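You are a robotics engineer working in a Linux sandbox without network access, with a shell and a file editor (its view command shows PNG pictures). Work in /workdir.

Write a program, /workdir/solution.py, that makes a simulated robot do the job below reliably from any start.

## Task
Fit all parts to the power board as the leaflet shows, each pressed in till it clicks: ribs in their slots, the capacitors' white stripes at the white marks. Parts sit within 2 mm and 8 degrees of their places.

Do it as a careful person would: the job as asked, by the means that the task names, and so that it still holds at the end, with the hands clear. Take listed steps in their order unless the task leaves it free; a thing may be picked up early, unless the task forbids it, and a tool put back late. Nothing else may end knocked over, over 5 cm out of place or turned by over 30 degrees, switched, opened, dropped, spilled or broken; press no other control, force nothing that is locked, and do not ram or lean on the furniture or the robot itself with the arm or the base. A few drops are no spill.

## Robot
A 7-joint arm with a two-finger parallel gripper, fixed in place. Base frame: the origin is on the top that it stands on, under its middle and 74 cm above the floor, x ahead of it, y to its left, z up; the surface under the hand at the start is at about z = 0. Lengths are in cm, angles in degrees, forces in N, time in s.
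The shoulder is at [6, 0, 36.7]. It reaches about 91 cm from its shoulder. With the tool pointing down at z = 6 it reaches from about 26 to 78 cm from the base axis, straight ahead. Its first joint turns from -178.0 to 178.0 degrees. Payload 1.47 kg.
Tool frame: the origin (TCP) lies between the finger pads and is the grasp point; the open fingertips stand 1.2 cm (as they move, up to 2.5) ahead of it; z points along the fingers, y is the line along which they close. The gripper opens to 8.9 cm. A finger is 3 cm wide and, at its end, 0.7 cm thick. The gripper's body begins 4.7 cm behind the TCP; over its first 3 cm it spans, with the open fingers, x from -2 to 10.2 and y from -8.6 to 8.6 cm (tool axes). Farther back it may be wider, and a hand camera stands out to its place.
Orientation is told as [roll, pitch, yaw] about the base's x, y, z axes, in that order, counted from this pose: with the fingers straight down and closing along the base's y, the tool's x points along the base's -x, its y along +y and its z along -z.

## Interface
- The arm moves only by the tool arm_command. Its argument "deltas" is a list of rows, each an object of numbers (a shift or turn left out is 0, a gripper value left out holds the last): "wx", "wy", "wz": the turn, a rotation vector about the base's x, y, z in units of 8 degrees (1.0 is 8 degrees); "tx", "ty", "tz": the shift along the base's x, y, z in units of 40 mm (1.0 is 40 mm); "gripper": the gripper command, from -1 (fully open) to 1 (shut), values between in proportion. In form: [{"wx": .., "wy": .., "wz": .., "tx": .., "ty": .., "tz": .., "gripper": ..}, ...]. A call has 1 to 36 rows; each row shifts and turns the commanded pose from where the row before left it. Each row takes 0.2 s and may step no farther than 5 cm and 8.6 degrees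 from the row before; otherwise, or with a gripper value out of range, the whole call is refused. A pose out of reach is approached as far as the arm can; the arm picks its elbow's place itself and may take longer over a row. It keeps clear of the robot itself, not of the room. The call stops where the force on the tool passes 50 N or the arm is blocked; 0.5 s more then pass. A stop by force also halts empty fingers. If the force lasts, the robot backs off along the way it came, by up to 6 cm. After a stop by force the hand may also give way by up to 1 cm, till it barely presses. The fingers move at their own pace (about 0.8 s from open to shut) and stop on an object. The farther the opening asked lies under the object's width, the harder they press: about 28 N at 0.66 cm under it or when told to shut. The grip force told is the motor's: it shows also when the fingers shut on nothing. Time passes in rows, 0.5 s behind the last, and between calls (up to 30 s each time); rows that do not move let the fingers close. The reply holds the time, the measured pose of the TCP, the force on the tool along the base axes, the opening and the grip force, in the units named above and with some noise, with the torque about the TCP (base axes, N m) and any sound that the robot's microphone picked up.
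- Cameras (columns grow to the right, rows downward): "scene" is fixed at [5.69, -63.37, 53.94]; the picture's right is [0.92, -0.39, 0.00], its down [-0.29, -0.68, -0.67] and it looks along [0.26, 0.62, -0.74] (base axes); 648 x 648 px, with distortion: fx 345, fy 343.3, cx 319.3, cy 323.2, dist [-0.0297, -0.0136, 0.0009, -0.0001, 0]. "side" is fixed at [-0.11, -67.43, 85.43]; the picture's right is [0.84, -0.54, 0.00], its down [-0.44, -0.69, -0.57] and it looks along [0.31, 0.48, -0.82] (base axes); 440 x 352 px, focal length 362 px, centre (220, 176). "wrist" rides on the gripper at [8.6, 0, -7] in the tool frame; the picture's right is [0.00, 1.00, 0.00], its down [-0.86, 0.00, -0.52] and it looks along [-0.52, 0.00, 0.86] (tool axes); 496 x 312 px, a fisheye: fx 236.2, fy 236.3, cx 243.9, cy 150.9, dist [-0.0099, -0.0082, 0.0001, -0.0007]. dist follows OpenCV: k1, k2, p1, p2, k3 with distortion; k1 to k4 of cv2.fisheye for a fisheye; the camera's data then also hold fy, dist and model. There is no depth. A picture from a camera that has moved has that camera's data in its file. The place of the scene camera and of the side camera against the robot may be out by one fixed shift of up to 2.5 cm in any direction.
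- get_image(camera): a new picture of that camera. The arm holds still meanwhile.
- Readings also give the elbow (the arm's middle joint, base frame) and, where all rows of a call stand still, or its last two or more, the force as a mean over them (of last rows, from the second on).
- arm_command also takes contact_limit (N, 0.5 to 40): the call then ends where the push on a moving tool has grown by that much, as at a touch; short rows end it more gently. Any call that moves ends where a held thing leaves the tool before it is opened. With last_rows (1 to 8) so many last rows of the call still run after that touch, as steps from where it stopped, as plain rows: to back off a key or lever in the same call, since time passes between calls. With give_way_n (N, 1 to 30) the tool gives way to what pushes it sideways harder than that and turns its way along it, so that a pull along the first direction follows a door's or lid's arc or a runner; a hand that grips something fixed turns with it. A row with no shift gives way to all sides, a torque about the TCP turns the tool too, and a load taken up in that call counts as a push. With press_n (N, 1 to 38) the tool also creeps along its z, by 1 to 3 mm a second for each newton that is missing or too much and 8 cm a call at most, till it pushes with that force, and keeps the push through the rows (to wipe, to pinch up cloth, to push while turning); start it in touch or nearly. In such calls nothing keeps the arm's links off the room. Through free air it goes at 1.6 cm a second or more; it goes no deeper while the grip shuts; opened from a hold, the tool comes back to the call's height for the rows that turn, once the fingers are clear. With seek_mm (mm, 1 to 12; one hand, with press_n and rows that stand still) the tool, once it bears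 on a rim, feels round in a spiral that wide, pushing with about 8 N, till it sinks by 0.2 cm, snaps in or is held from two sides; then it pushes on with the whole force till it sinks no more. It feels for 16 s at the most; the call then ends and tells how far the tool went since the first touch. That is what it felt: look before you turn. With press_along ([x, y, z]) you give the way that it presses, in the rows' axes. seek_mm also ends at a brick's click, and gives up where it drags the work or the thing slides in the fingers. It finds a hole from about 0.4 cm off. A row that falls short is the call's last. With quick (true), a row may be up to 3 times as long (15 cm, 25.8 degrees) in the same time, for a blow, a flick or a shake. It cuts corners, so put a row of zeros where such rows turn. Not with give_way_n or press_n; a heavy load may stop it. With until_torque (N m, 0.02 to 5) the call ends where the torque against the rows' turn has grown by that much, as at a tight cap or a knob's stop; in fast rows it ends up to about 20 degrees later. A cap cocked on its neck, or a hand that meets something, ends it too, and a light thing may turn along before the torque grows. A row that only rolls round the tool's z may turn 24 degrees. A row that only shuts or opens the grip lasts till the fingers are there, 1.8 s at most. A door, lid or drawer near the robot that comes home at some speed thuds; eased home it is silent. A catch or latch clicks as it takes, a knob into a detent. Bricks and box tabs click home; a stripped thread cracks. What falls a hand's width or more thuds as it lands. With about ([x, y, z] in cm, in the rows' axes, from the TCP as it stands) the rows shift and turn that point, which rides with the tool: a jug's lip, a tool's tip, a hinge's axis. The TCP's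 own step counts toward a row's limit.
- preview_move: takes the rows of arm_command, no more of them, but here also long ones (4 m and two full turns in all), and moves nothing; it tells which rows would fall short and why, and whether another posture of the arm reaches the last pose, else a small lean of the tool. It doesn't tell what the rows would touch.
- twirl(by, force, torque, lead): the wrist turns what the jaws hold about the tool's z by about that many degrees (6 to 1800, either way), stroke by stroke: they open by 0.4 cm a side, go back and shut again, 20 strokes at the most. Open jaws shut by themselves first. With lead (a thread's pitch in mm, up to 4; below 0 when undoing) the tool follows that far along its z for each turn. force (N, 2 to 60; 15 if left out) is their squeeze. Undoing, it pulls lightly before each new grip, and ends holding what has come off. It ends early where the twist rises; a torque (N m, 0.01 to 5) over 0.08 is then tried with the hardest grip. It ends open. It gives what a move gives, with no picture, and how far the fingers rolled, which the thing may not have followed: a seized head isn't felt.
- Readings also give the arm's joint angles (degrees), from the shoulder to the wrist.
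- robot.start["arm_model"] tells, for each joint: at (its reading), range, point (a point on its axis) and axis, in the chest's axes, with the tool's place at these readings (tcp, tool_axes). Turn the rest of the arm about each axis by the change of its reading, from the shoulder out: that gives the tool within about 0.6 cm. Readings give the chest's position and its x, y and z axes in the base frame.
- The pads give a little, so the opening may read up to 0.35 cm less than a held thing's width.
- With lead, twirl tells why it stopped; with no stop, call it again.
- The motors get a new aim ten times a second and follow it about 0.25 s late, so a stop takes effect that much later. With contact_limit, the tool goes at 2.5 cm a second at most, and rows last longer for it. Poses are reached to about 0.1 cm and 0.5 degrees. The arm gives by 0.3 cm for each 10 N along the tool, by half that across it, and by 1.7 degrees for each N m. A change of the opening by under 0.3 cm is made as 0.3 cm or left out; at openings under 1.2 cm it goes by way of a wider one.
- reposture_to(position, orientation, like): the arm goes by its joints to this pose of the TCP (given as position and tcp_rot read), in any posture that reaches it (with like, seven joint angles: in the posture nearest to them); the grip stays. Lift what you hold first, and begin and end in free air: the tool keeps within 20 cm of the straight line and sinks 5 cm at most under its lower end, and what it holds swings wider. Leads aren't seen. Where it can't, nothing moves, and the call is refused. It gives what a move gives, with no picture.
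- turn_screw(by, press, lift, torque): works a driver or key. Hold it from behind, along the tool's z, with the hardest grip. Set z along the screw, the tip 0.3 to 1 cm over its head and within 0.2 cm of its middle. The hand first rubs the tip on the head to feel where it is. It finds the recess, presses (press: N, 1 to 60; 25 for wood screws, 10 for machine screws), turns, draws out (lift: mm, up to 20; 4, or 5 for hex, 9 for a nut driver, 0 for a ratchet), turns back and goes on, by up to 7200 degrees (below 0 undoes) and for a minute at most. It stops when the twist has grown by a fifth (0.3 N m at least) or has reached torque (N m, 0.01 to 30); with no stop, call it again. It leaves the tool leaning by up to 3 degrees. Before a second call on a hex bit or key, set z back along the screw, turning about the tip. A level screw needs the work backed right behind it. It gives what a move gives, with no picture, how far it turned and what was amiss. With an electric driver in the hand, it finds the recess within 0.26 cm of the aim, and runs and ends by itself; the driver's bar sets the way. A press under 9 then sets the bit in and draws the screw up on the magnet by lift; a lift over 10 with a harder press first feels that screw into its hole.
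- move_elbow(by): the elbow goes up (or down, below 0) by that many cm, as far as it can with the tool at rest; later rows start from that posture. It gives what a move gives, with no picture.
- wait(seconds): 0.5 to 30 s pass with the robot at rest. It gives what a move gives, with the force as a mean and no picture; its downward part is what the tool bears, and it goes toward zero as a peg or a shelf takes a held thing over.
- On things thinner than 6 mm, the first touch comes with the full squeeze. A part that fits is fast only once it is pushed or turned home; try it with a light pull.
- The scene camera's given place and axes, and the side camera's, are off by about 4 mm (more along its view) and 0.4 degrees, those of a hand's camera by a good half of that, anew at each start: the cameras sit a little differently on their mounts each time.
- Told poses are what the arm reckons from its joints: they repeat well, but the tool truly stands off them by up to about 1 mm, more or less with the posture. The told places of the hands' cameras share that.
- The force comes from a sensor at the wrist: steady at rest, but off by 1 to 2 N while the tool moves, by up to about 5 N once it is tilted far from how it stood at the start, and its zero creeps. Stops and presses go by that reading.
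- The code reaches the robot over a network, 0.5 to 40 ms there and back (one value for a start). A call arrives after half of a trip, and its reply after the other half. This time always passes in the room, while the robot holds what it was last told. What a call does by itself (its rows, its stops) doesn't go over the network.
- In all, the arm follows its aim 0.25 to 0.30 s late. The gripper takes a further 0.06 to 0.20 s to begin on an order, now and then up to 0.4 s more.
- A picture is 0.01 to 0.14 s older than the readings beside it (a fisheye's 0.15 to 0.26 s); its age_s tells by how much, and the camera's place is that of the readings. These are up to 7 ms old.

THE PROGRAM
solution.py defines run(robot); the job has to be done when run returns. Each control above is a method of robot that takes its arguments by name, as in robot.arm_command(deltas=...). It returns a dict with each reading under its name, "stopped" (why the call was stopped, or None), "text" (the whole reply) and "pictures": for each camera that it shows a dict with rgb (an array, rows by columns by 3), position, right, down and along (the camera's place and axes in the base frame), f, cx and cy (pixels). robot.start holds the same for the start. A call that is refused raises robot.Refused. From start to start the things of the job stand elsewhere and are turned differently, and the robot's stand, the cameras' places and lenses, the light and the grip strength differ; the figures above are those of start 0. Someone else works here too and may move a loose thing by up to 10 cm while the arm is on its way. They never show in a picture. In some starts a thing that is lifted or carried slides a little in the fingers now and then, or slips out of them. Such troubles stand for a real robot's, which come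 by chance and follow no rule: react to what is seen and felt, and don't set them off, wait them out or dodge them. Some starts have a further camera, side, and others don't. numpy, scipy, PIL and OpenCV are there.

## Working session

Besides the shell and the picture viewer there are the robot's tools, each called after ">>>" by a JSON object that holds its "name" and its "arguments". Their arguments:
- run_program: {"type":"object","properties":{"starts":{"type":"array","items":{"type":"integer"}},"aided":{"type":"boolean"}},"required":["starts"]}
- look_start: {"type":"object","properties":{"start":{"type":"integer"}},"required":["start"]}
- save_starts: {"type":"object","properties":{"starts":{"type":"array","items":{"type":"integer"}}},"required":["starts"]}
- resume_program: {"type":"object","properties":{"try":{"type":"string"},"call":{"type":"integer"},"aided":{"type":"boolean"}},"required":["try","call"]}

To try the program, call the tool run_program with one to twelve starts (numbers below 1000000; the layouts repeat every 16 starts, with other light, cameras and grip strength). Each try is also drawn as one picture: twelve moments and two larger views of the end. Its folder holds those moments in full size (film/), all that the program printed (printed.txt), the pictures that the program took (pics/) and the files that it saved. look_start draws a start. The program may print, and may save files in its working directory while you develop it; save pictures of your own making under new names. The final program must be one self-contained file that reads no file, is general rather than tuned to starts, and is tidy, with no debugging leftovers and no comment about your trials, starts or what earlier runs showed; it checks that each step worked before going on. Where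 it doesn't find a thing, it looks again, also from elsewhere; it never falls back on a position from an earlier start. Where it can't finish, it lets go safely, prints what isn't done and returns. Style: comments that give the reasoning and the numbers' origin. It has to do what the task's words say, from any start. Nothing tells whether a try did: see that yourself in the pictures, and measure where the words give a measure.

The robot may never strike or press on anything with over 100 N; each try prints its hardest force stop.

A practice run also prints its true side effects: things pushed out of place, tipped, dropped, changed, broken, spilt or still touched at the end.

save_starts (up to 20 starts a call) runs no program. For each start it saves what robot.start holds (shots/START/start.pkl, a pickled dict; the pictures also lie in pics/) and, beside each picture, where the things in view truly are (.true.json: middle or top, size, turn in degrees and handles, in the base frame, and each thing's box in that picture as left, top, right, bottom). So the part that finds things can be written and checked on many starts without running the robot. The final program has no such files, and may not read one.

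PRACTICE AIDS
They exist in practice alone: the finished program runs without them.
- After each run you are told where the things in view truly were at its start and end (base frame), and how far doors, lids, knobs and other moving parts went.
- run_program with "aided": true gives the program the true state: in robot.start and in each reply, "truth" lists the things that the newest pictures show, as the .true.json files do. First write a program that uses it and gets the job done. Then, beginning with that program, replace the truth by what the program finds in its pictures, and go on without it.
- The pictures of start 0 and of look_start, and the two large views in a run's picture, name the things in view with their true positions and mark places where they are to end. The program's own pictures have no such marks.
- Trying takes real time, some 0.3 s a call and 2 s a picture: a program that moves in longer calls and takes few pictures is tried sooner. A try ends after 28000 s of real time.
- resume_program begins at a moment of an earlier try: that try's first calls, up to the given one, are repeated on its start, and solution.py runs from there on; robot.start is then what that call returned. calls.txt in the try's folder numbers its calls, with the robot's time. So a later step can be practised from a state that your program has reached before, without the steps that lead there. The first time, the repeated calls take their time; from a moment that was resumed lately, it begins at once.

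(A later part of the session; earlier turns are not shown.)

>>> {"name": "run_program", "arguments": {"starts": [16,21,25,27,30,31], "aided": true}}

```text
start 16: the program ran to its end; ended at 1541 s after 980 calls; force stops 0; side effects: none; picture: runs/016_start16/film.png
truly, at the start (base frame, cm): capacitor middle [31.8, 11.7, 1.5], turned 72.0 degrees; capacitor middle [45.6, -7.7, 1.5], turned 94.0 degrees; capacitor middle [39.0, -9.4, 3.4], turned -15.0 degrees; capacitor middle [41.2, 4.7, 1.5], turned 167.0 degrees; ring choke middle [53.8, 0.9, 0.9], turned -88.0 degrees; relay middle [12.4, -24.4, 1.3], turned -110.0 degrees; relay middle [27.9, -13.9, 1.8], turned -102.0 degrees; control card middle [26.6, -59.8, 3.2], turned -120.0 degrees; driver card middle [29.8, -54.3, 3.2], turned -120.0 degrees; orange fuse middle [26.0, -52.0, 2.6], turned -120.0 degrees; orange fuse middle [19.3, -55.6, 2.6], turned -120.0 degrees; yellow fuse middle [22.8, -57.6, 2.6], turned -120.0 degrees; orange fuse middle [22.6, -50.0, 2.6], turned -120.0 degrees; short terminal block middle [44.1, -38.3, 1.1], turned 140.0 degrees; long terminal block middle [16.8, -32.1, 0.8], turned 107.0 degrees; power board leaflet middle [58.2, -29.0, 13.3], turned -90.0 degrees
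truly, at the end (base frame, cm): capacitor middle [38.9, -28.2, 4.9], turned -90.0 degrees; capacitor middle [38.9, -32.4, 4.9], turned -89.0 degrees; capacitor middle [38.9, -19.8, 4.9], turned -93.0 degrees; capacitor middle [38.9, -24.0, 5.0], turned -90.0 degrees; ring choke middle [38.9, -37.6, 4.8], turned 90.0 degrees; relay middle [34.0, -20.2, 4.3], turned -90.0 degrees; relay middle [34.0, -24.6, 4.3], turned -90.0 degrees; control card middle [34.0, -30.4, 4.7], turned -90.0 degrees; driver card middle [34.0, -37.0, 4.7], turned -90.0 degrees; orange fuse middle [30.9, -19.8, 4.1], turned 90.0 degrees; orange fuse middle [28.2, -19.8, 4.1], turned 91.0 degrees; yellow fuse middle [30.9, -24.6, 4.1], turned -90.0 degrees; orange fuse middle [28.2, -24.6, 4.1], turned -90.0 degrees; short terminal block middle [29.8, -31.2, 3.9], turned -90.0 degrees; long terminal block middle [29.8, -37.0, 3.9], turned -90.0 degrees; power board leaflet middle [58.2, -29.0, 13.3], turned -90.0 degrees
END fitted 15 troubles 4 sim 1541 real 1479

start 21: the program ran to its end; ended at 1351 s after 862 calls; force stops 0; side effects: none; picture: runs/016_start21/film.png
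truly, at the start (base frame, cm): capacitor middle [80.5, 29.2, 1.5], turned -56.0 degrees; capacitor middle [73.6, 24.8, 1.5], turned 71.0 degrees; capacitor middle [60.3, 22.7, 3.4], turned -58.0 degrees; capacitor middle [71.5, 38.6, 1.5], turned 6.0 degrees; ring choke middle [55.3, 17.4, 1.2], turned 57.0 degrees; relay middle [32.0, 10.7, 1.3], turned 101.0 degrees; relay middle [38.9, 25.5, 1.3], turned 171.0 degrees; control card middle [29.4, -18.4, 3.2], turned -126.0 degrees; driver card middle [33.2, -13.2, 3.2], turned -126.0 degrees; orange fuse middle [29.5, -10.6, 2.6], turned -126.0 degrees; orange fuse middle [22.6, -13.5, 2.6], turned -126.0 degrees; yellow fuse middle [25.8, -15.8, 2.6], turned -126.0 degrees; orange fuse middle [26.3, -8.3, 2.6], turned -126.0 degrees; short terminal block middle [29.1, 15.9, 0.8], turned -26.0 degrees; long terminal block middle [26.6, 1.0, 0.8], turned -8.0 degrees; kitting block middle [58.6, 30.0, 1.3], turned -133.0 degrees
truly, at the end (base frame, cm): capacitor middle [47.0, -0.9, 4.9], turned -135.0 degrees; capacitor middle [52.9, 5.0, 4.9], turned -136.0 degrees; capacitor middle [55.9, 8.0, 4.9], turned -136.0 degrees; capacitor middle [50.0, 2.0, 4.9], turned -133.0 degrees; ring choke middle [43.3, -4.6, 4.8], turned 45.0 degrees; relay middle [52.2, 11.2, 4.3], turned -135.0 degrees; relay middle [49.1, 8.0, 4.3], turned -134.0 degrees; control card middle [44.9, 3.9, 4.8], turned -135.0 degrees; driver card middle [40.3, -0.7, 4.7], turned -135.0 degrees; orange fuse middle [50.3, 13.6, 4.1], turned 46.0 degrees; orange fuse middle [45.0, 12.2, 4.1], turned 45.0 degrees; yellow fuse middle [46.9, 10.2, 4.1], turned 45.0 degrees; orange fuse middle [48.4, 15.6, 4.1], turned 45.0 degrees; short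 terminal block middle [41.4, 6.3, 3.9], turned -135.0 degrees; long terminal block middle [37.3, 2.2, 3.9], turned -135.0 degrees; power board leaflet middle [59.3, -12.2, 13.3], turned -130.0 degrees
END fitted 15 troubles 2 sim 1350 real 1315

start 25: the program ran to its end; ended at 1585 s after 1062 calls; force stops 0; side effects: none; picture: runs/016_start25/film.png
truly, at the start (base frame, cm): capacitor middle [32.1, 66.6, 1.5], turned 57.0 degrees; capacitor middle [39.0, 54.8, 3.4], turned -145.0 degrees; capacitor middle [35.0, 46.2, 1.5], turned -90.0 degrees; capacitor middle [25.4, 69.7, 1.5], turned -100.0 degrees; ring choke middle [22.3, 28.9, 0.9], turned 89.0 degrees; relay middle [12.8, 57.0, 1.3], turned -53.0 degrees; relay middle [19.4, 39.2, 1.3], turned -68.0 degrees; control card middle [37.6, 4.7, 3.2], turned -97.0 degrees; driver card middle [38.4, 11.0, 3.2], turned -97.0 degrees; orange fuse middle [34.0, 11.6, 2.6], turned -97.0 degrees; orange fuse middle [29.2, 5.7, 2.6], turned -97.0 degrees; yellow fuse middle [33.2, 5.2, 2.6], turned -97.0 degrees; orange fuse middle [30.0, 12.1, 2.6], turned -97.0 degrees; short terminal block middle [22.5, 19.5, 0.8], turned -173.0 degrees; long terminal block middle [41.2, -5.6, 0.8], turned -28.0 degrees; power board leaflet middle [55.2, 30.3, 13.3], turned -86.0 degrees
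truly, at the end (base frame, cm): capacitor middle [38.9, 36.0, 4.9], turned -88.0 degrees; capacitor middle [38.9, 40.2, 4.9], turned -90.0 degrees; capacitor middle [38.9, 27.6, 4.9], turned -91.0 degrees; capacitor middle [38.8, 31.8, 4.9], turned -90.0 degrees; ring choke middle [38.9, 22.4, 4.8], turned -90.0 degrees; relay middle [34.0, 35.4, 4.3], turned -90.0 degrees; relay middle [34.0, 39.8, 4.3], turned -90.0 degrees; control card middle [34.0, 29.6, 4.7], turned -90.0 degrees; driver card middle [34.0, 23.0, 4.7], turned -90.0 degrees; orange fuse middle [30.9, 40.2, 4.1], turned 90.0 degrees; orange fuse middle [28.2, 35.4, 4.1], turned -90.0 degrees; yellow fuse middle [30.9, 35.4, 4.2], turned 90.0 degrees; orange fuse middle [28.2, 40.2, 4.1], turned 90.0 degrees; short terminal block middle [29.8, 28.8, 3.9], turned -90.0 degrees; long terminal block middle [47.4, -6.3, 0.8], turned -32.0 degrees; taped winding middle [39.3, -15.5, 0.6], turned -90.0 degrees
END fitted 14 troubles 22 sim 1585 real 1468

start 27: the program ran to its end; ended at 1252 s after 838 calls; force stops 0; side effects: none; picture: runs/016_start27/film.png
truly, at the start (base frame, cm): capacitor middle [76.4, -37.1, 1.5], turned -64.0 degrees; capacitor middle [63.2, -27.4, 3.4], turned 134.0 degrees; capacitor middle [58.6, -44.6, 1.5], turned -178.0 degrees; capacitor middle [75.1, -23.4, 1.5], turned -10.0 degrees; ring choke middle [65.8, -40.1, 0.9], turned 166.0 degrees; relay middle [50.3, -19.1, 1.3], turned -158.0 degrees; relay middle [47.7, -44.2, 1.6], turned -124.0 degrees; control card middle [11.4, -26.6, 3.2], turned 164.0 degrees; driver card middle [17.5, -28.4, 3.2], turned 164.0 degrees; orange fuse middle [18.7, -24.1, 2.6], turned 164.0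 degrees; orange fuse middle [13.7, -18.5, 2.6], turned 164.0 degrees; yellow fuse middle [12.6, -22.4, 2.6], turned 164.0 degrees; orange fuse middle [19.9, -20.3, 2.6], turned 164.0 degrees; short terminal block middle [43.7, -15.7, 0.8], turned -162.0 degrees; long terminal block middle [29.6, -11.5, 0.8], turned 23.0 degrees; kitting block middle [16.3, -21.3, 1.4], turned 164.0 degrees
truly, at the end (base frame, cm): capacitor middle [37.6, -38.9, 4.9], turned -180.0 degrees; capacitor middle [50.2, -38.9, 4.9], turned -179.0 degrees; capacitor middle [41.8, -38.9, 4.9], turned 177.0 degrees; capacitor middle [46.0, -38.9, 4.9], turned -179.0 degrees; ring choke middle [32.4, -38.9, 4.8], turned 180.0 degrees; relay middle [49.8, -34.1, 4.3], turned 180.0 degrees; relay middle [45.4, -34.0, 4.4], turned -180.0 degrees; control card middle [39.6, -34.0, 4.7], turned 180.0 degrees; driver card middle [33.0, -34.0, 4.7], turned 180.0 degrees; orange fuse middle [50.2, -30.9, 4.2], turned 0.0 degrees; orange fuse middle [45.4, -28.2, 4.1], turned 0.0 degrees; yellow fuse middle [45.4, -30.9, 4.1], turned -1.0 degrees; orange fuse middle [50.2, -28.2, 4.1], turned -1.0 degrees; short terminal block middle [38.8, -29.8, 3.9], turned 180.0 degrees; long terminal block middle [33.0, -29.8, 3.9], turned 180.0 degrees; power board leaflet middle [41.0, -58.2, 13.3], turned -180.0 degrees
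END fitted 15 troubles 4 sim 1252 real 1217

start 30: the program ran to its end; ended at 1343 s after 852 calls; force stops 0; side effects: none; picture: runs/016_start30/film.png
truly, at the start (base frame, cm): capacitor middle [59.0, -57.6, 1.5], turned -27.0 degrees; capacitor middle [57.9, -51.0, 1.5], turned -86.0 degrees; capacitor middle [51.5, -42.0, 1.5], turned 178.0 degrees; capacitor middle [72.7, -20.4, 1.5], turned -10.0 degrees; ring choke middle [31.2, -24.0, 0.9], turned -74.0 degrees; relay middle [60.2, -13.4, 1.3], turned 39.0 degrees; relay middle [54.1, -10.3, 1.3], turned 154.0 degrees; control card middle [11.8, -33.1, 3.2], turned 179.0 degrees; driver card middle [18.2, -33.3, 3.2], turned 179.0 degrees; orange fuse middle [18.3, -28.8, 2.6], turned 179.0 degrees; orange fuse middle [12.0, -24.7, 2.6], turned 179.0 degrees; yellow fuse middle [11.9, -28.7, 2.6], turned 179.0 degrees; orange fuse middle [18.4, -24.9, 2.6], turned 179.0 degrees; short terminal block middle [28.0, -16.0, 0.8], turned -173.0 degrees; long terminal block middle [17.1, -37.6, 1.3], turned 154.0 degrees; power board leaflet middle [30.4, -57.4, 13.3], turned -177.0 degrees
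truly, at the end (base frame, cm): capacitor middle [32.6, -38.9, 4.9], turned -179.0 degrees; capacitor middle [45.2, -38.9, 4.9], turned -180.0 degrees; capacitor middle [36.8, -38.9, 4.9], turned 180.0 degrees; capacitor middle [41.0, -38.9, 4.9], turned 180.0 degrees; ring choke middle [27.4, -38.9, 4.8], turned 0.0 degrees; relay middle [40.4, -34.1, 4.3], turned 180.0 degrees; relay middle [44.8, -34.0, 4.3], turned 179.0 degrees; control card middle [34.6, -34.0, 4.7], turned -180.0 degrees; driver card middle [28.0, -34.0, 4.8], turned -180.0 degrees; orange fuse middle [45.2, -30.9, 4.2], turned 0.0 degrees; orange fuse middle [40.4, -28.2, 4.2], turned -180.0 degrees; yellow fuse middle [40.4, -30.9, 4.2], turned 0.0 degrees; orange fuse middle [45.2, -28.2, 4.2], turned 0.0 degrees; short terminal block middle [33.8, -29.8, 3.9], turned 180.0 degrees; long terminal block middle [28.0, -29.8, 3.9], turned 180.0 degrees; power board leaflet middle [30.4, -57.4, 13.3], turned -177.0 degrees
END fitted 15 troubles 1 sim 1343 real 1286

start 31: the program ran to its end; ended at 2827 s after 1447 calls; force stops 0; side effects: tr base was pushed out of place; picture: runs/016_start31/film.png
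truly, at the start (base frame, cm): capacitor middle [65.8, -52.0, 1.5], turned 67.0 degrees; capacitor middle [59.8, -39.0, 3.4], turned 125.0 degrees; capacitor middle [51.2, -38.6, 1.5], turned 0.0 degrees; capacitor middle [70.5, -28.7, 1.5], turned 169.0 degrees; ring choke middle [30.7, -20.0, 0.9], turned 38.0 degrees; relay middle [47.1, -10.9, 1.3], turned 22.0 degrees; relay middle [47.8, -21.4, 1.3], turned -127.0 degrees; control card middle [5.7, -38.8, 3.2], turned 171.0 degrees; driver card middle [12.0, -39.8, 3.2], turned 171.0 degrees; orange fuse middle [12.7, -35.4, 2.6], turned 171.0 degrees; orange fuse middle [7.0, -30.5, 2.6], turned 171.0 degrees; yellow fuse middle [6.4, -34.4, 2.6], turned 171.0 degrees; orange fuse middle [13.3, -31.4, 2.6], turned 171.0 degrees; short terminal block middle [15.0, -23.9, 1.5], turned 147.0 degrees; long terminal block middle [23.0, -44.1, 1.1], turned -179.0 degrees; kitting block middle [9.8, -32.9, 1.4], turned 171.0 degrees
truly, at the end (base frame, cm): capacitor middle [32.6, -38.9, 4.9], turned -180.0 degrees; capacitor middle [45.2, -38.9, 4.9], turned 179.0 degrees; capacitor middle [36.8, -38.9, 5.0], turned -180.0 degrees; capacitor middle [41.0, -38.9, 4.9], turned 179.0 degrees; ring choke middle [27.4, -38.9, 4.8], turned 0.0 degrees; relay middle [44.8, -34.0, 4.3], turned 180.0 degrees; relay middle [36.8, -32.0, 4.2], turned -116.0 degrees; control card middle [5.7, -38.8, 3.2], turned 171.0 degrees; driver card middle [12.0, -39.8, 3.2], turned 171.0 degrees; orange fuse middle [12.7, -35.4, 2.6], turned 171.0 degrees; orange fuse middle [7.0, -30.5, 2.6], turned 171.0 degrees; yellow fuse middle [6.4, -34.4, 2.6], turned 171.0 degrees; orange fuse middle [13.3, -31.4, 2.6], turned 171.0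 degrees; short terminal block middle [15.0, -23.9, 1.5], turned 147.0 degrees; long terminal block middle [23.0, -44.1, 1.1], turned -179.0 degrees; coil former middle [-15.0, -30.8, 2.2], turned -180.0 degrees
END fitted 6 troubles 14 sim 2827 real 2961
```

```bash
cd /workdir
cd runs; grep -H '!!\|STOP\|SHOVE\|SLID' 016_start{16,21,27,30}/log.txt | cut -c5-210; echo; sed -n '/SOCKET 14/,$p' 016_start25/log.txt | cut -c1-190 | head -50
```

```text
start16/log.txt: 132    STOP stopped in row 8: the force on the tool changed by as much as was asked; the commanded pose now lies on the ro fill/insert/enter/approach/glide/follow/follow
start16/log.txt: 193    STOP stopped in row 9: the force on the tool changed by as much as was asked; the commanded pose now lies on the ro fill/set_down/enter/approach/glide/follow/follow
start16/log.txt: 240    STOP stopped in row 8: the force on the tool changed by as much as was asked; the commanded pose now lies on the ro fill/insert/enter/approach/glide/follow/follow
start16/log.txt: 304    STOP stopped in row 9: the force on the tool changed by as much as was asked; the commanded pose now lies on the ro fill/set_down/enter/approach/glide/follow/follow
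start16/log.txt: 350    STOP stopped in row 8: the force on the tool changed by as much as was asked; the commanded pose now lies on the ro fill/insert/enter/approach/glide/follow/follow
start16/log.txt: 403    STOP stopped in row 8: the force on the tool changed by as much as was asked; the commanded pose now lies on the ro fill/set_down/enter/approach/glide/follow/follow
start16/log.txt: 446    STOP stopped in row 14: the force on the tool changed by as much as was asked; the commanded pose now lies on the r fill/set_down/enter/approach/glide/follow/follow
start16/log.txt: 487    STOP stopped in row 8: the force on the tool changed by as much as was asked; the commanded pose now lies on the ro fill/insert/enter/approach/glide/follow/follow
start16/log.txt: 504    STOP stopped in row 3: the held thing left the tool; the commanded pose is now the measured one fill/insert/press_home/travel/follow/follow
start16/log.txt: 504 !! capacitor: stopped in row 3: the held thing left the tool; the commanded pose is now the measured one
start16/log.txt: 540    STOP stopped in row 3: the force on the tool changed by as much as was asked; the commanded pose now lies on the ro run/run/fill/take/glide/follow/follow
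start16/log.txt: 540 !! capacitor: stopped in row 3: the force on the tool changed by as much as was asked; the commanded pose now lies on the row's line, as far along as the tool got
start16/log.txt: 541    STOP stopped in row 3: the force on the tool changed by as much as was asked; the commanded pose now lies on the ro run/fill/recover/empty_hand/glide/follow/follow
start16/log.txt: 549    STOP stopped in row 8: the force on the tool changed by as much as was asked; the commanded pose now lies on the ro empty_hand/set_down/enter/approach/glide/follow/follow
start16/log.txt: 611    STOP stopped in row 8: the force on the tool changed by as much as was asked; the commanded pose now lies on the ro fill/insert/enter/approach/glide/follow/follow
start16/log.txt: 689    STOP stopped in row 6: the force on the tool changed by as much as was asked; the commanded pose now lies on the ro fill/set_down/enter/approach/glide/follow/follow
start16/log.txt: 712    STOP stopped in row 9: the force on the tool changed by as much as was asked; the commanded pose now lies on the ro fill/insert/enter/approach/glide/follow/follow
start16/log.txt: 787    STOP stopped in row 6: the force on the tool changed by as much as was asked; the commanded pose now lies on the ro fill/set_down/enter/approach/glide/follow/follow
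start16/log.txt: 828    STOP stopped in row 6: the force on the tool changed by as much as was asked; the commanded pose now lies on the ro fill/set_down/enter/approach/glide/follow/follow
start16/log.txt: 851    STOP stopped in row 8: the force on the tool changed by as much as was asked; the commanded pose now lies on the ro fill/insert/enter/approach/glide/follow/follow
start16/log.txt: 872    STOP stopped in row 6: the force on the tool changed by as much as was asked; the commanded pose now lies on the ro fill/take/grasp/glide/follow/follow
start16/log.txt: 872 !! relay: the fingers met something
start16/log.txt: 907 SHOVE [ 31.84 -11.62   3.73][180.   0. 110.] [ 22.73 -14.94   3.73]
start16/log.txt: 930    STOP stopped in row 6: the force on the tool changed by as much as was asked; the commanded pose now lies on the ro choose/<genexpr>/shove/shove/glide/follow/follow
start16/log.txt: 978    STOP stopped in row 6: the force on the tool changed by as much as was asked; the commanded pose now lies on the ro fill/set_down/enter/approach/glide/follow/follow
start16/log.txt:1014    STOP stopped in row 7: the force on the tool changed by as much as was asked; the commanded pose now lies on the ro fill/set_down/enter/approach/glide/follow/follow
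start16/log.txt:1038    STOP stopped in row 8: the force on the tool changed by as much as was asked; the commanded pose now lies on the ro fill/insert/enter/approach/glide/follow/follow
start16/log.txt:1070    STOP stopped in row 6: the force on the tool changed by as much as was asked; the commanded pose now lies on the ro fill/insert/enter/approach/glide/follow/follow
start16/log.txt:1094    STOP stopped in row 6: the force on the tool changed by as much as was asked; the commanded pose now lies on the ro fill/insert/enter/approach/glide/follow/follow
start16/log.txt:1121    STOP stopped in row 10: the force on the tool changed by as much as was asked; the commanded pose now lies on the r fill/insert/enter/approach/glide/follow/follow
start16/log.txt:1158    STOP stopped in row 14: the force on the tool changed by as much as was asked; the commanded pose now lies on the r fill/insert/enter/approach/glide/follow/follow
start16/log.txt:1209    STOP stopped in row 14: the force on the tool changed by as much as was asked; the commanded pose now lies on the r fill/insert/enter/approach/glide/follow/follow
start16/log.txt:1242    STOP stopped in row 10: the force on the tool changed by as much as was asked; the commanded pose now lies on the r fill/insert/enter/approach/glide/follow/follow
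start16/log.txt:1282 !! short terminal block: the grip is 0.00 wide, not 3.00
start16/log.txt:1340    STOP stopped in row 6: the force on the tool changed by as much as was asked; the commanded pose now lies on the ro fill/set_down/enter/approach/glide/follow/follow
start16/log.txt:1377    STOP stopped in row 6: the force on the tool changed by as much as was asked; the commanded pose now lies on the ro fill/set_down/enter/approach/glide/follow/follow
start16/log.txt:1405    STOP stopped in row 7: the force on the tool changed by as much as was asked; the commanded pose now lies on the ro fill/insert/enter/approach/glide/follow/follow
start16/log.txt:1451    STOP stopped in row 6: the force on the tool changed by as much as was asked; the commanded pose now lies on the ro fill/set_down/enter/approach/glide/follow/follow
start16/log.txt:1486    STOP stopped in row 7: the force on the tool changed by as much as was asked; the commanded pose now lies on the ro fill/set_down/enter/approach/glide/follow/follow
start16/log.txt:1513    STOP stopped in row 9: the force on the tool changed by as much as was asked; the commanded pose now lies on the ro fill/insert/enter/approach/glide/follow/follow
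start16/log.txt:1541 !! All parts are fitted.
start21/log.txt: 132    STOP stopped in row 8: the force on the tool changed by as much as was asked; the commanded pose now lies on the ro fill/insert/enter/approach/glide/follow/follow
start21/log.txt: 174 !! capacitor: it isn't where it was
start21/log.txt: 239    STOP stopped in row 6: the force on the tool changed by as much as was asked; the commanded pose now lies on the ro fill/set_down/enter/approach/glide/follow/follow
start21/log.txt: 282    STOP stopped in row 9: the force on the tool changed by as much as was asked; the commanded pose now lies on the ro fill/set_down/enter/approach/glide/follow/follow
start21/log.txt: 325    STOP stopped in row 8: the force on the tool changed by as much as was asked; the commanded pose now lies on the ro fill/insert/enter/approach/glide/follow/follow
start21/log.txt: 385    STOP stopped in row 14: the force on the tool changed by as much as was asked; the commanded pose now lies on the r fill/set_down/enter/approach/glide/follow/follow
start21/log.txt: 430    STOP stopped in row 8: the force on the tool changed by as much as was asked; the commanded pose now lies on the ro fill/insert/enter/approach/glide/follow/follow
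start21/log.txt: 514    STOP stopped in row 14: the force on the tool changed by as much as was asked; the commanded pose now lies on the r fill/set_down/enter/approach/glide/follow/follow
start21/log.txt: 559    STOP stopped in row 8: the force on the tool changed by as much as was asked; the commanded pose now lies on the ro fill/insert/enter/approach/glide/follow/follow
start21/log.txt: 598    STOP stopped in row 6: the force on the tool changed by as much as was asked; the commanded pose now lies on the ro fill/take/grasp/glide/follow/follow
start21/log.txt: 598 !! ring choke: the fingers met something
start21/log.txt: 636    STOP stopped in row 7: the force on the tool changed by as much as was asked; the commanded pose now lies on the ro fill/set_down/enter/approach/glide/follow/follow
start21/log.txt: 678    STOP stopped in row 6: the force on the tool changed by as much as was asked; the commanded pose now lies on the ro fill/set_down/enter/approach/glide/follow/follow
start21/log.txt: 703    STOP stopped in row 10: the force on the tool changed by as much as was asked; the commanded pose now lies on the r fill/insert/enter/approach/glide/follow/follow
start21/log.txt: 760    STOP stopped in row 6: the force on the tool changed by as much as was asked; the commanded pose now lies on the ro fill/set_down/enter/approach/glide/follow/follow
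start21/log.txt: 783    STOP stopped in row 11: the force on the tool changed by as much as was asked; the commanded pose now lies on the r fill/insert/enter/approach/glide/follow/follow
start21/log.txt: 849    STOP stopped in row 6: the force on the tool changed by as much as was asked; the commanded pose now lies on the ro fill/set_down/enter/approach/glide/follow/follow
start21/log.txt: 872    STOP stopped in row 8: the force on the tool changed by as much as was asked; the commanded pose now lies on the ro fill/insert/enter/approach/glide/follow/follow
start21/log.txt: 915    STOP stopped in row 6: the force on the tool changed by as much as was asked; the commanded pose now lies on the ro fill/insert/enter/approach/glide/follow/follow
start21/log.txt: 944    STOP stopped in row 6: the force on the tool changed by as much as was asked; the commanded pose now lies on the ro fill/insert/enter/approach/glide/follow/follow
start21/log.txt: 984    STOP stopped in row 14: the force on the tool changed by as much as was asked; the commanded pose now lies on the r fill/insert/enter/approach/glide/follow/follow
start21/log.txt:1020    STOP stopped in row 16: the force on the tool changed by as much as was asked; the commanded pose now lies on the r fill/insert/enter/approach/glide/follow/follow
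start21/log.txt:1081    STOP stopped in row 14: the force on the tool changed by as much as was asked; the commanded pose now lies on the r fill/insert/enter/approach/glide/follow/follow
start21/log.txt:1127    STOP stopped in row 10: the force on the tool changed by as much as was asked; the commanded pose now lies on the r fill/insert/enter/approach/glide/follow/follow
start21/log.txt:1181    STOP stopped in row 6: the force on the tool changed by as much as was asked; the commanded pose now lies on the ro fill/set_down/enter/approach/glide/follow/follow
start21/log.txt:1215    STOP stopped in row 6: the force on the tool changed by as much as was asked; the commanded pose now lies on the ro fill/set_down/enter/approach/glide/follow/follow
start21/log.txt:1238    STOP stopped in row 7: the force on the tool changed by as much as was asked; the commanded pose now lies on the ro fill/insert/enter/approach/glide/follow/follow
start21/log.txt:1297    STOP stopped in row 6: the force on the tool changed by as much as was asked; the commanded pose now lies on the ro fill/set_down/enter/approach/glide/follow/follow
start21/log.txt:1325    STOP stopped in row 10: the force on the tool changed by as much as was asked; the commanded pose now lies on the r fill/insert/enter/approach/glide/follow/follow
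start21/log.txt:1350 !! All parts are fitted.
start27/log.txt: 120   hold #20 sh 0.28 e 0.71 aside 1.07 tip 2 gain 0.96 d [0.02 1.52 0.  ] ERR[-0.06 -0.01  0.  ] tilt 0/0 yaw -1 SLID
start27/log.txt: 122   hold #21 sh 0.21 e 0.79 aside 0.05 tip 0 gain 0.99 d [0.02 0.02 0.  ] ERR[-0.    0.05 -0.03] tilt 0/0 yaw -1 SLID
start27/log.txt: 126    STOP stopped in row 8: the force on the tool changed by as much as was asked; the commanded pose now lies on the ro fill/insert/enter/approach/glide/follow/follow
start27/log.txt: 178    STOP stopped in row 15: the force on the tool changed by as much as was asked; the commanded pose now lies on the r fill/set_down/enter/approach/glide/follow/follow
start27/log.txt: 220    STOP stopped in row 8: the force on the tool changed by as much as was asked; the commanded pose now lies on the ro fill/insert/enter/approach/glide/follow/follow
start27/log.txt: 274    STOP stopped in row 5: the held thing left the tool; the commanded pose is now the measured one fill/set_down/enter/approach/travel/follow/follow
start27/log.txt: 274 !! capacitor: stopped in row 5: the held thing left the tool; the commanded pose is now the measured one
start27/log.txt: 316    STOP stopped in row 16: the force on the tool changed by as much as was asked; the commanded pose now lies on the r fill/set_down/enter/approach/glide/follow/follow
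start27/log.txt: 365    STOP stopped in row 8: the force on the tool changed by as much as was asked; the commanded pose now lies on the ro fill/insert/enter/approach/glide/follow/follow
start27/log.txt: 425    STOP stopped in row 14: the force on the tool changed by as much as was asked; the commanded pose now lies on the r fill/set_down/enter/approach/glide/follow/follow
start27/log.txt: 466    STOP stopped in row 8: the force on the tool changed by as much as was asked; the commanded pose now lies on the ro fill/insert/enter/approach/glide/follow/follow
start27/log.txt: 526    STOP stopped in row 6: the force on the tool changed by as much as was asked; the commanded pose now lies on the ro fill/set_down/enter/approach/glide/follow/follow
start27/log.txt: 548    STOP stopped in row 12: the force on the tool changed by as much as was asked; the commanded pose now lies on the r fill/insert/enter/approach/glide/follow/follow
start27/log.txt: 586 !! relay: it isn't where it was
start27/log.txt: 638   hold #81 sh 0.10 e 0.95 aside 0.45 tip 0 gain 1.00 d [0.28 0.35 0.  ] ERR[-0.12 -0.16  0.08] tilt 0/0 yaw -0 SLID
start27/log.txt: 640   hold #82 sh 0.07 e 0.97 aside 0.02 tip 0 gain 1.00 d [-0.02  0.    0.  ] ERR[-0.14 -0.11  0.08] tilt 0/0 yaw -0 SLID
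start27/log.txt: 643    STOP stopped in row 5: the force on the tool changed by as much as was asked; the commanded pose now lies on the ro fill/set_down/enter/approach/glide/follow/follow
start27/log.txt: 667    STOP stopped in row 7: the force on the tool changed by as much as was asked; the commanded pose now lies on the ro fill/insert/enter/approach/glide/follow/follow
start27/log.txt: 719    STOP stopped in row 6: the force on the tool changed by as much as was asked; the commanded pose now lies on the ro fill/set_down/enter/approach/glide/follow/follow
start27/log.txt: 760   hold #94 sh 0.11 e 0.96 aside 0.33 tip 0 gain 1.02 d [0.22 0.24 0.  ] ERR[0.03 0.09 0.05] tilt 0/2 yaw -0 SLID
start27/log.txt: 761   hold #95 sh 0.09 e 0.96 aside 0.03 tip 0 gain 1.01 d [-0.01 -0.01 -0.  ] ERR[ 0.02  0.03 -0.01] tilt 0/2 yaw -0 SLID
start27/log.txt: 764    STOP stopped in row 6: the force on the tool changed by as much as was asked; the commanded pose now lies on the ro fill/set_down/enter/approach/glide/follow/follow
start27/log.txt: 789    STOP stopped in row 8: the force on the tool changed by as much as was asked; the commanded pose now lies on the ro fill/insert/enter/approach/glide/follow/follow
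start27/log.txt: 828    STOP stopped in row 6: the force on the tool changed by as much as was asked; the commanded pose now lies on the ro fill/insert/enter/approach/glide/follow/follow
start27/log.txt: 847    STOP stopped in row 8: the held thing left the tool; the commanded pose is now the measured one run/run/fill/take/glide/follow/follow
start27/log.txt: 847 !! driver card: stopped in row 8: the held thing left the tool; the commanded pose is now the measured one
start27/log.txt: 895    STOP stopped in row 6: the force on the tool changed by as much as was asked; the commanded pose now lies on the ro fill/insert/enter/approach/glide/follow/follow
start27/log.txt: 931    STOP stopped in row 15: the force on the tool changed by as much as was asked; the commanded pose now lies on the r fill/insert/enter/approach/glide/follow/follow
start27/log.txt: 950 !! orange fuse: it isn't where it was
start27/log.txt: 989    STOP stopped in row 10: the force on the tool changed by as much as was asked; the commanded pose now lies on the r fill/insert/enter/approach/glide/follow/follow
start27/log.txt:1036    STOP stopped in row 8: the force on the tool changed by as much as was asked; the commanded pose now lies on the ro fill/insert/enter/approach/glide/follow/follow
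start27/log.txt:1073    STOP stopped in row 9: the force on the tool changed by as much as was asked; the commanded pose now lies on the ro fill/insert/enter/approach/glide/follow/follow
start27/log.txt:1122    STOP stopped in row 4: the force on the tool changed by as much as was asked; the commanded pose now lies on the ro fill/set_down/enter/approach/glide/follow/follow
start27/log.txt:1148    STOP stopped in row 12: the force on the tool changed by as much as was asked; the commanded pose now lies on the r fill/insert/enter/approach/glide/follow/follow
start27/log.txt:1200    STOP stopped in row 6: the force on the tool changed by as much as was asked; the commanded pose now lies on the ro fill/set_down/enter/approach/glide/follow/follow
start27/log.txt:1225    STOP stopped in row 12: the force on the tool changed by as much as was asked; the commanded pose now lies on the r fill/insert/enter/approach/glide/follow/follow
start27/log.txt:1252 !! All parts are fitted.
start30/log.txt: 172    STOP stopped in row 15: the force on the tool changed by as much as was asked; the commanded pose now lies on the r fill/set_down/enter/approach/glide/follow/follow
start30/log.txt: 223    STOP stopped in row 8: the force on the tool changed by as much as was asked; the commanded pose now lies on the ro fill/insert/enter/approach/glide/follow/follow
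start30/log.txt: 282    STOP stopped in row 13: the force on the tool changed by as much as was asked; the commanded pose now lies on the r fill/set_down/enter/approach/glide/follow/follow
start30/log.txt: 328    STOP stopped in row 8: the force on the tool changed by as much as was asked; the commanded pose now lies on the ro fill/insert/enter/approach/glide/follow/follow
start30/log.txt: 382    STOP stopped in row 6: the force on the tool changed by as much as was asked; the commanded pose now lies on the ro fill/set_down/enter/approach/glide/follow/follow
start30/log.txt: 421    STOP stopped in row 14: the force on the tool changed by as much as was asked; the commanded pose now lies on the r fill/set_down/enter/approach/glide/follow/follow
start30/log.txt: 470    STOP stopped in row 8: the force on the tool changed by as much as was asked; the commanded pose now lies on the ro fill/insert/enter/approach/glide/follow/follow
start30/log.txt: 516    STOP stopped in row 6: the force on the tool changed by as much as was asked; the commanded pose now lies on the ro fill/set_down/enter/approach/glide/follow/follow
start30/log.txt: 560    STOP stopped in row 14: the force on the tool changed by as much as was asked; the commanded pose now lies on the r fill/set_down/enter/approach/glide/follow/follow
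start30/log.txt: 605    STOP stopped in row 8: the force on the tool changed by as much as was asked; the commanded pose now lies on the ro fill/insert/enter/approach/glide/follow/follow
start30/log.txt: 655    STOP stopped in row 6: the force on the tool changed by as much as was asked; the commanded pose now lies on the ro fill/set_down/enter/approach/glide/follow/follow
start30/log.txt: 692    STOP stopped in row 6: the force on the tool changed by as much as was asked; the commanded pose now lies on the ro fill/set_down/enter/approach/glide/follow/follow
start30/log.txt: 717    STOP stopped in row 12: the force on the tool changed by as much as was asked; the commanded pose now lies on the r fill/insert/enter/approach/glide/follow/follow
start30/log.txt: 784    STOP stopped in row 6: the force on the tool changed by as much as was asked; the commanded pose now lies on the ro fill/set_down/enter/approach/glide/follow/follow
start30/log.txt: 807    STOP stopped in row 12: the force on the tool changed by as much as was asked; the commanded pose now lies on the r fill/insert/enter/approach/glide/follow/follow
start30/log.txt: 851    STOP stopped in row 8: the force on the tool changed by as much as was asked; the commanded pose now lies on the ro fill/insert/press_home/glide/follow/follow
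start30/log.txt: 881    STOP stopped in row 6: the force on the tool changed by as much as was asked; the commanded pose now lies on the ro fill/set_down/enter/approach/glide/follow/follow
start30/log.txt: 911    STOP stopped in row 7: the force on the tool changed by as much as was asked; the commanded pose now lies on the ro fill/insert/enter/approach/glide/follow/follow
start30/log.txt: 945    STOP stopped in row 6: the force on the tool changed by as much as was asked; the commanded pose now lies on the ro fill/insert/enter/approach/glide/follow/follow
start30/log.txt: 971    STOP stopped in row 6: the force on the tool changed by as much as was asked; the commanded pose now lies on the ro fill/insert/enter/approach/glide/follow/follow
start30/log.txt:1005    STOP stopped in row 9: the force on the tool changed by as much as was asked; the commanded pose now lies on the ro fill/insert/enter/approach/glide/follow/follow
start30/log.txt:1046    STOP stopped in row 15: the force on the tool changed by as much as was asked; the commanded pose now lies on the r fill/insert/enter/approach/glide/follow/follow
start30/log.txt:1083    STOP stopped in row 14: the force on the tool changed by as much as was asked; the commanded pose now lies on the r fill/insert/enter/approach/glide/follow/follow
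start30/log.txt:1125    STOP stopped in row 10: the force on the tool changed by as much as was asked; the commanded pose now lies on the r fill/insert/enter/approach/glide/follow/follow
start30/log.txt:1160 !! short terminal block: it found no way there; nothing moved
start30/log.txt:1210    STOP stopped in row 7: the force on the tool changed by as much as was asked; the commanded pose now lies on the ro fill/set_down/enter/approach/glide/follow/follow
start30/log.txt:1231    STOP stopped in row 6: the force on the tool changed by as much as was asked; the commanded pose now lies on the ro fill/insert/enter/approach/glide/follow/follow
start30/log.txt:1291    STOP stopped in row 6: the force on the tool changed by as much as was asked; the commanded pose now lies on the ro fill/set_down/enter/approach/glide/follow/follow
start30/log.txt:1321    STOP stopped in row 12: the force on the tool changed by as much as was asked; the commanded pose now lies on the r fill/insert/enter/approach/glide/follow/follow
start30/log.txt:1343 !! All parts are fitted.

1176 SOCKET 14 long terminal block real 1156
1188 EXAMINE [41. -5.  1.] #121-123 long  ERR[-0.03  0.07 -0.04] tilt 90/90 yaw 0 []
1188 TAKE long terminal block at [41. -6.  1.] cost 9.9 w 3.2 mg 0.40 lean 30->60 table[11. 46.] up
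1198 !! long terminal block: it isn't where it was
1210 EXAMINE [41. -6.  1.] #125-127 long  ERR[-6.23  0.77 -0.04] tilt 90/90 yaw 4 []
1210 TAKE long terminal block at [41. -6.  1.] cost 9.9 w 3.2 mg 0.40 lean 30->60 table[11. 46.] up
1222 !! long terminal block: it isn't where it was
1233 EXAMINE [41. -6.  1.] #129-131 long  ERR[-6.23  0.77 -0.04] tilt 90/90 yaw 4 []
1233 TAKE long terminal block at [41. -6.  1.] cost 9.9 w 3.2 mg 0.40 lean 30->60 table[11. 46.] up
1241 !! long terminal block: it isn't where it was
1253 EXAMINE [41. -6.  1.] #133-135 long  ERR[-6.23  0.77 -0.04] tilt 90/90 yaw 4 []
1253 TAKE long terminal block at [41. -6.  1.] cost 9.9 w 3.2 mg 0.40 lean 30->60 table[11. 46.] up
1261 !! long terminal block: it isn't where it was
1273 EXAMINE [41. -6.  1.] #137-139 long  ERR[-6.23  0.77 -0.04] tilt 90/90 yaw 4 []
1273 TAKE long terminal block at [41. -6.  1.] cost 9.9 w 3.2 mg 0.40 lean 30->60 table[11. 46.] up
1280 !! long terminal block: it isn't where it was
1292 EXAMINE [41. -6.  1.] #141-143 long  ERR[-6.23  0.77 -0.04] tilt 90/90 yaw 4 []
1292 TAKE long terminal block at [41. -6.  1.] cost 9.9 w 3.2 mg 0.40 lean 30->60 table[11. 46.] up
1300 !! long terminal block: it isn't where it was
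1311 EXAMINE [41. -6.  1.] #145-147 long  ERR[-6.23  0.77 -0.04] tilt 90/90 yaw 4 []
1311 TAKE long terminal block at [41. -6.  1.] cost 9.9 w 3.2 mg 0.40 lean 30->60 table[11. 46.] up
1319 !! long terminal block: it isn't where it was
1330 EXAMINE [41. -6.  1.] #149-151 long  ERR[-6.23  0.77 -0.04] tilt 90/90 yaw 4 []
1330 TAKE long terminal block at [41. -6.  1.] cost 9.9 w 3.2 mg 0.40 lean 30->60 table[11. 46.] up
1338 !! long terminal block: it isn't where it was
1350 EXAMINE [41. -6.  1.] #153-155 long  ERR[-6.23  0.77 -0.04] tilt 90/90 yaw 4 []
1350 TAKE long terminal block at [41. -6.  1.] cost 9.9 w 3.2 mg 0.40 lean 30->60 table[11. 46.] up
1358 !! long terminal block: it isn't where it was
1369 EXAMINE [41. -6.  1.] #157-159 long  ERR[-6.23  0.77 -0.04] tilt 90/90 yaw 4 []
1369 TAKE long terminal block at [41. -6.  1.] cost 9.9 w 3.2 mg 0.40 lean 30->60 table[11. 46.] up
1377 !! long terminal block: it isn't where it was
1389 EXAMINE [41. -6.  1.] #161-163 long  ERR[-6.23  0.77 -0.04] tilt 90/90 yaw 4 []
1389 TAKE long terminal block at [41. -6.  1.] cost 9.9 w 3.2 mg 0.40 lean 30->60 table[11. 46.] up
1396 !! long terminal block: it isn't where it was
1410 EXAMINE [41. -6.  1.] #165-167 long  ERR[-6.23  0.77 -0.04] tilt 90/90 yaw 4 []
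1410 TAKE long terminal block at [41. -6.  1.] cost 9.9 w 3.2 mg 0.40 lean 30->60 table[11. 46.] up
1417 !! long terminal block: it isn't where it was
1429 EXAMINE [41. -6.  1.] #169-171 long  ERR[-6.23  0.77 -0.04] tilt 90/90 yaw 4 []
1429 TAKE long terminal block at [41. -6.  1.] cost 9.9 w 3.2 mg 0.40 lean 30->60 table[11. 46.] up
1436 !! long terminal block: it isn't where it was
1448 EXAMINE [41. -6.  1.] #173-175 long  ERR[-6.23  0.77 -0.04] tilt 90/90 yaw 4 []
1448 TAKE long terminal block at [41. -6.  1.] cost 9.9 w 3.2 mg 0.40 lean 30->60 table[11. 46.] up
1455 !! long terminal block: it isn't where it was
1467 EXAMINE [41. -6.  1.] #177-179 long  ERR[-6.23  0.77 -0.04] tilt 90/90 yaw 4 []
1467 TAKE long terminal block at [41. -6.  1.] cost 9.9 w 3.2 mg 0.40 lean 30->60 table[11. 46.] up
1474 !! long terminal block: it isn't where it was
1486 EXAMINE [41. -6.  1.] #181-183 long  ERR[-6.23  0.77 -0.04] tilt 90/90 yaw 4 []
1486 TAKE long terminal block at [41. -6.  1.] cost 9.9 w 3.2 mg 0.40 lean 30->60 table[11. 46.] up
1494 !! long terminal block: it isn't where it was
1506 EXAMINE [41. -6.  1.] #185-187 long  ERR[-6.23  0.77 -0.04] tilt 90/90 yaw 4 []
```

```bash
cd /workdir/runs; sed -n '/SOCKET 6/,$p' 016_start31/log.txt | cut -c1-220 | head -90
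```

```text
 890 SOCKET 6 relay real 863
 899 EXAMINE [ 45. -26.   2.] #110-112  []
 913 EXAMINE [ -3. -24.   1.] #113-115  [('bla', 0.57), ('cop', 0.47), ('bla', 0.38)]
 960 EXAMINE [ -6. -23.   1.] #116-119  [('bla', 0.44), ('cop', 0.41)]
 996 EXAMINE [ 50. -35.   6.] #120-122  []
1021 SURVEY #132 mount [-0.34  0.03 -0.51][0.2 0.5 0.1] ['[ 36.01 -34.11  -0.01][  0.   -0.2 179.9]', '[ 59.87 -32.86  -0.  ][  0.    0.  179.9]', '[  9.87 -32.91  -0.  ][  0.    0.  171.2]'] leaf ['[ 37.2  -63.19  13.25
1041 EXAMINE [ 32. -19.   1.] #132-134 relay ERR[ 0.19  0.08 -0.96] tilt 0/180 yaw -1 []
1041 TAKE relay at [ 32. -18.   1.] cost 3.4 w 2.8 mg 0.60 lean 0->0 board FINAL
1056   hover #135 moved [-0.04 -0.04  0.  ] ERR[ 0.14  0.04 -0.96] tilt 0/180 yaw -1
1060   took w 2.81 grip 28
1069   hold #136 sh 0.43 e 0.53 aside 0.13 tip 1 gain 1.01 d [-0.05 -0.04 -0.  ] ERR[-0.02 -0.18 -0.9 ] tilt 0/179 yaw 0 
1069   socket d [0.03 0.05] e 0.63
1074    STOP stopped in row 12: the force on the tool changed by as much as was asked; the commanded pose now lies on the r fill/insert/enter/approach/glide/follow/follow
1074   touch f [-0. -0.  0.] off [ 0.04 -0.03  0.69] 
1076   press f [-2.  1. 12.] off [ 0.04 -0.05  0.67] 
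1086   seek 3 f [-1.  1.  8.] off [-0.16  0.1   0.66]  it sank and bears again, or
1098   bear  7@0.81 15@0.81 21@0.80 26@0.77 30@0.64 27@0.28 27@0.01 31@-0.04 0@-0.04 side N 11 drift 0.33 rot 0.8
1098   let go at [ 40.37 -34.14   4.09] f [-0.  0.  0.]
1106    STOP stopped in row 9: the force on the tool changed by as much as was asked; the commanded pose now lies on the ro fill/insert/press_home/glide/follow/follow
1118   bear TIP 4@0.87 8@0.81 16@0.78 23@0.77 28@0.76 35@0.76 41@0.76 42@0.76 45@0.76 1@0.81 side N 3 drift 0.10 rot 0.7
1120   press_home relay False
1120 !! relay: it doesn't go home
1130 EXAMINE [ 40. -34.   4.] #137-139  []
1130 !! No close look: can't get a view
1141 EXAMINE [ 32. -26.   1.] #140-142  []
1158 EXAMINE [ 18. -51.   1.] #143-145  []
1192 EXAMINE [ -3. -24.   1.] #146-149  [('bla', 0.59), ('cop', 0.4)]
1232 SURVEY #159 mount [-0.34  0.03 -0.51][0.2 0.5 0.1] ['[ 36.01 -34.11  -0.01][  0.   -0.2 179.9]', '[ 59.87 -32.86  -0.  ][  0.    0.  179.9]', '[  9.87 -32.91  -0.  ][  0.    0.  171.2]'] leaf ['[ 37.2  -63.19  13.25
1232 !! No close look: can't get a view
1257 EXAMINE [ 16. -51.   2.] #159-161  [('bla', 0.36), ('gre', 0.28)]
1291 EXAMINE [ 20. -55.   3.] #162-165  [('bla', 0.58)]
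1342 EXAMINE [ -3. -24.   1.] #166-169  [('bla', 0.6)]
1372 SURVEY #179 mount [-0.34  0.03 -0.51][0.2 0.5 0.1] ['[ 36.01 -34.11  -0.01][  0.   -0.2 179.9]', '[ 59.87 -32.86  -0.  ][  0.    0.  179.9]', '[  9.87 -32.91  -0.  ][  0.    0.  171.2]'] leaf ['[ 37.2  -63.19  13.25
1372 !! No close look: can't get a view
1398 EXAMINE [ 18. -52.   2.] #179-181  []
1433 EXAMINE [ -3. -24.   1.] #182-185  [('bla', 0.47), ('cop', 0.4)]
1464 EXAMINE [ 15. -55.   3.] #186-188  [('bla', 0.39)]
1464 !! relay: it's nowhere to be seen
1482 EXAMINE [ 16. -63.   2.] #189-191  []
1497 EXAMINE [  3. -27.   2.] #192-194  [('bla', 0.57)]
1515 EXAMINE [ 10. -30.   4.] #195-197 orang ERR[ 0.03 -0.04 -0.05] tilt 0/2 yaw 0 []
1527 EXAMINE [  7. -36.   2.] #198-200 yello ERR[ 0.06 -0.09 -0.03] tilt 0/2 yaw 0 []
1553 SURVEY #210 mount [-0.34  0.03 -0.51][0.2 0.5 0.1] ['[ 36.01 -34.11  -0.01][  0.   -0.2 179.9]', '[ 59.87 -32.86  -0.  ][  0.    0.  179.9]', '[  9.87 -32.91  -0.  ][  0.    0.  171.2]'] leaf ['[ 37.2  -63.19  13.25
1553 !! No close look: can't get a view
1593 EXAMINE [ -3. -24.   1.] #210-213  [('bla', 0.62), ('cop', 0.43)]
1624 EXAMINE [  0. -24.   6.] #214-216  [('bla', 0.43)]
1661 EXAMINE [ -4. -23.   1.] #217-220  [('bla', 0.63), ('cop', 0.54)]
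1722 EXAMINE [ -6. -32.   2.] #221-224  [('bla', 0.53), ('cop', 0.36), ('yel', 0.32)]
1754 EXAMINE [  1. -30.   3.] #225-227  [('cop', 0.35)]
1790 SURVEY #237 mount [-0.34  0.03 -0.51][0.2 0.5 0.1] ['[ 36.01 -34.11  -0.01][  0.   -0.2 179.9]', '[ 59.87 -32.86  -0.  ][  0.    0.  179.9]', '[  9.87 -32.91  -0.  ][  0.    0.  171.2]'] leaf ['[ 37.2  -63.19  13.25
1808 EXAMINE [ 20. -57.   3.] #237-239  [('bla', 0.69)]
1826 EXAMINE [ -3. -24.   1.] #240-242  [('cop', 0.4)]
1868 EXAMINE [ -7. -23.   1.] #243-246  [('bla', 0.61), ('bla', 0.6), ('cop', 0.45)]
1917 EXAMINE [ -7. -31.   1.] #247-250  [('bla', 0.46), ('yel', 0.4), ('cop', 0.38)]
1917 !! relay: it's nowhere to be seen
1969 EXAMINE [-15. -23.   2.] #251-254  [('bla', 0.59), ('red', 0.16)]
2018 EXAMINE [ -6. -23.   2.] #255-258  [('bla', 0.62), ('bla', 0.61), ('cop', 0.53)]
2072 EXAMINE [ -9. -39.   2.] #259-262  [('cop', 0.46), ('yel', 0.31)]
2108 EXAMINE [ -9. -49.   1.] #263-265  [('bla', 0.36)]
2122 EXAMINE [-13. -52.   3.] #266-268  []
2135 EXAMINE [-14. -20.   5.] #269-271  [('bla', 0.53), ('bla', 0.45), ('bla', 0.39)]
2180 SURVEY #281 mount [-0.34  0.03 -0.51][0.2 0.5 0.1] ['[ 36.01 -34.11  -0.01][  0.   -0.2 179.9]', '[ 59.87 -32.86  -0.  ][  0.    0.  179.9]', '[  9.87 -32.91  -0.  ][  0.    0.  171.2]'] leaf ['[ 37.2  -63.19  13.25
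2196 EXAMINE [ 20. -57.   3.] #281-283  [('bla', 0.69)]
2233 EXAMINE [ -3. -24.   1.] #284-287  [('bla', 0.55), ('cop', 0.43)]
2283 EXAMINE [ -7. -31.   1.] #288-291  [('cop', 0.37), ('cop', 0.36), ('yel', 0.34)]
2319 EXAMINE [  1. -30.   3.] #292-294  [('cop', 0.36)]
2352 SURVEY #304 mount [-0.34  0.03 -0.51][0.2 0.5 0.1] ['[ 36.01 -34.11  -0.01][  0.   -0.2 179.9]', '[ 59.87 -32.86  -0.  ][  0.    0.  179.9]', '[  9.87 -32.91  -0.  ][  0.    0.  171.2]'] leaf ['[ 37.2  -63.19  13.25
2352 !! No close look: can't get a view
2376 EXAMINE [ 18. -52.   2.] #304-306  []
2416 EXAMINE [ -3. -24.   1.] #307-310  [('bla', 0.59), ('cop', 0.4)]
2443 EXAMINE [  3. -27.   1.] #311-313  []
2443 !! relay: it's nowhere to be seen
2455 EXAMINE [  5. -33.   4.] #314-316 yello ERR[ 0.02 -0.12 -0.03] tilt 0/2 yaw -0 []
2464 EXAMINE [ 12. -33.   3.] #317-319 orang ERR[ 0.07 -0.06 -0.05] tilt 0/2 yaw -0 | orang ERR[ 0.07 -0.1  -0.06] tilt 0/2 yaw -0 []
2476 EXAMINE [ 12. -37.   4.] #320-322 drive ERR[ 0.1   0.01 -0.02] tilt 0/0 yaw 1 | orang ERR[ 0.07 -0.03 -0.06] tilt 0/2 yaw 1 []
2487 EXAMINE [  7. -36.   3.] #323-325 yello ERR[ 0.04 -0.1  -0.04] tilt 0/2 yaw 0 []
2513 SURVEY #335 mount [-0.34  0.03 -0.51][0.2 0.5 0.1] ['[ 36.01 -34.11  -0.01][  0.   -0.2 179.9]', '[ 59.87 -32.86  -0.  ][  0.    0.  179.9]', '[  9.87 -32.91  -0.  ][  0.    0.  171.2]'] leaf ['[ 37.2  -63.19  13.25
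2529 EXAMINE [ 20. -57.   3.] #335-337  [('bla', 0.69)]
2563 EXAMINE [ -3. -24.   1.] #338-341  [('bla', 0.6), ('cop', 0.43)]
2606 EXAMINE [ -7. -31.   1.] #342-345  [('cop', 0.37), ('cop', 0.37), ('yel', 0.34)]
2640 EXAMINE [  1. -30.   3.] #346-348  [('cop', 0.34)]
2674 SURVEY #358 mount [-0.34  0.03 -0.51][0.2 0.5 0.1] ['[ 36.01 -34.11  -0.01][  0.   -0.2 179.9]', '[ 59.87 -32.86  -0.  ][  0.    0.  179.9]', '[  9.87 -32.91  -0.  ][  0.    0.  171.2]'] leaf ['[ 37.2  -63.19  13.25
2690 EXAMINE [ 20. -57.   2.] #358-360  [('bla', 0.69)]
2724 EXAMINE [ -3. -24.   1.] #361-364  [('bla', 0.57), ('cop', 0.51)]
2765 EXAMINE [ -7. -31.   1.] #365-368  [('cop', 0.41), ('yel', 0.33)]
2806 EXAMINE [-13. -23.   2.] #369-372  [('bla', 0.62), ('bla', 0.54), ('red', 0.15)]
2806 !! relay: it's nowhere to be seen
2806 !! Stopped: the relay can't be fitted
2827 !! Not fitted: relay, control card, driver card, yellow fuse, orange fuse, orange fuse, orange fuse, short terminal block, long terminal block
2827 END fitted 6 troubles 14 sim 2827 real 2961
```

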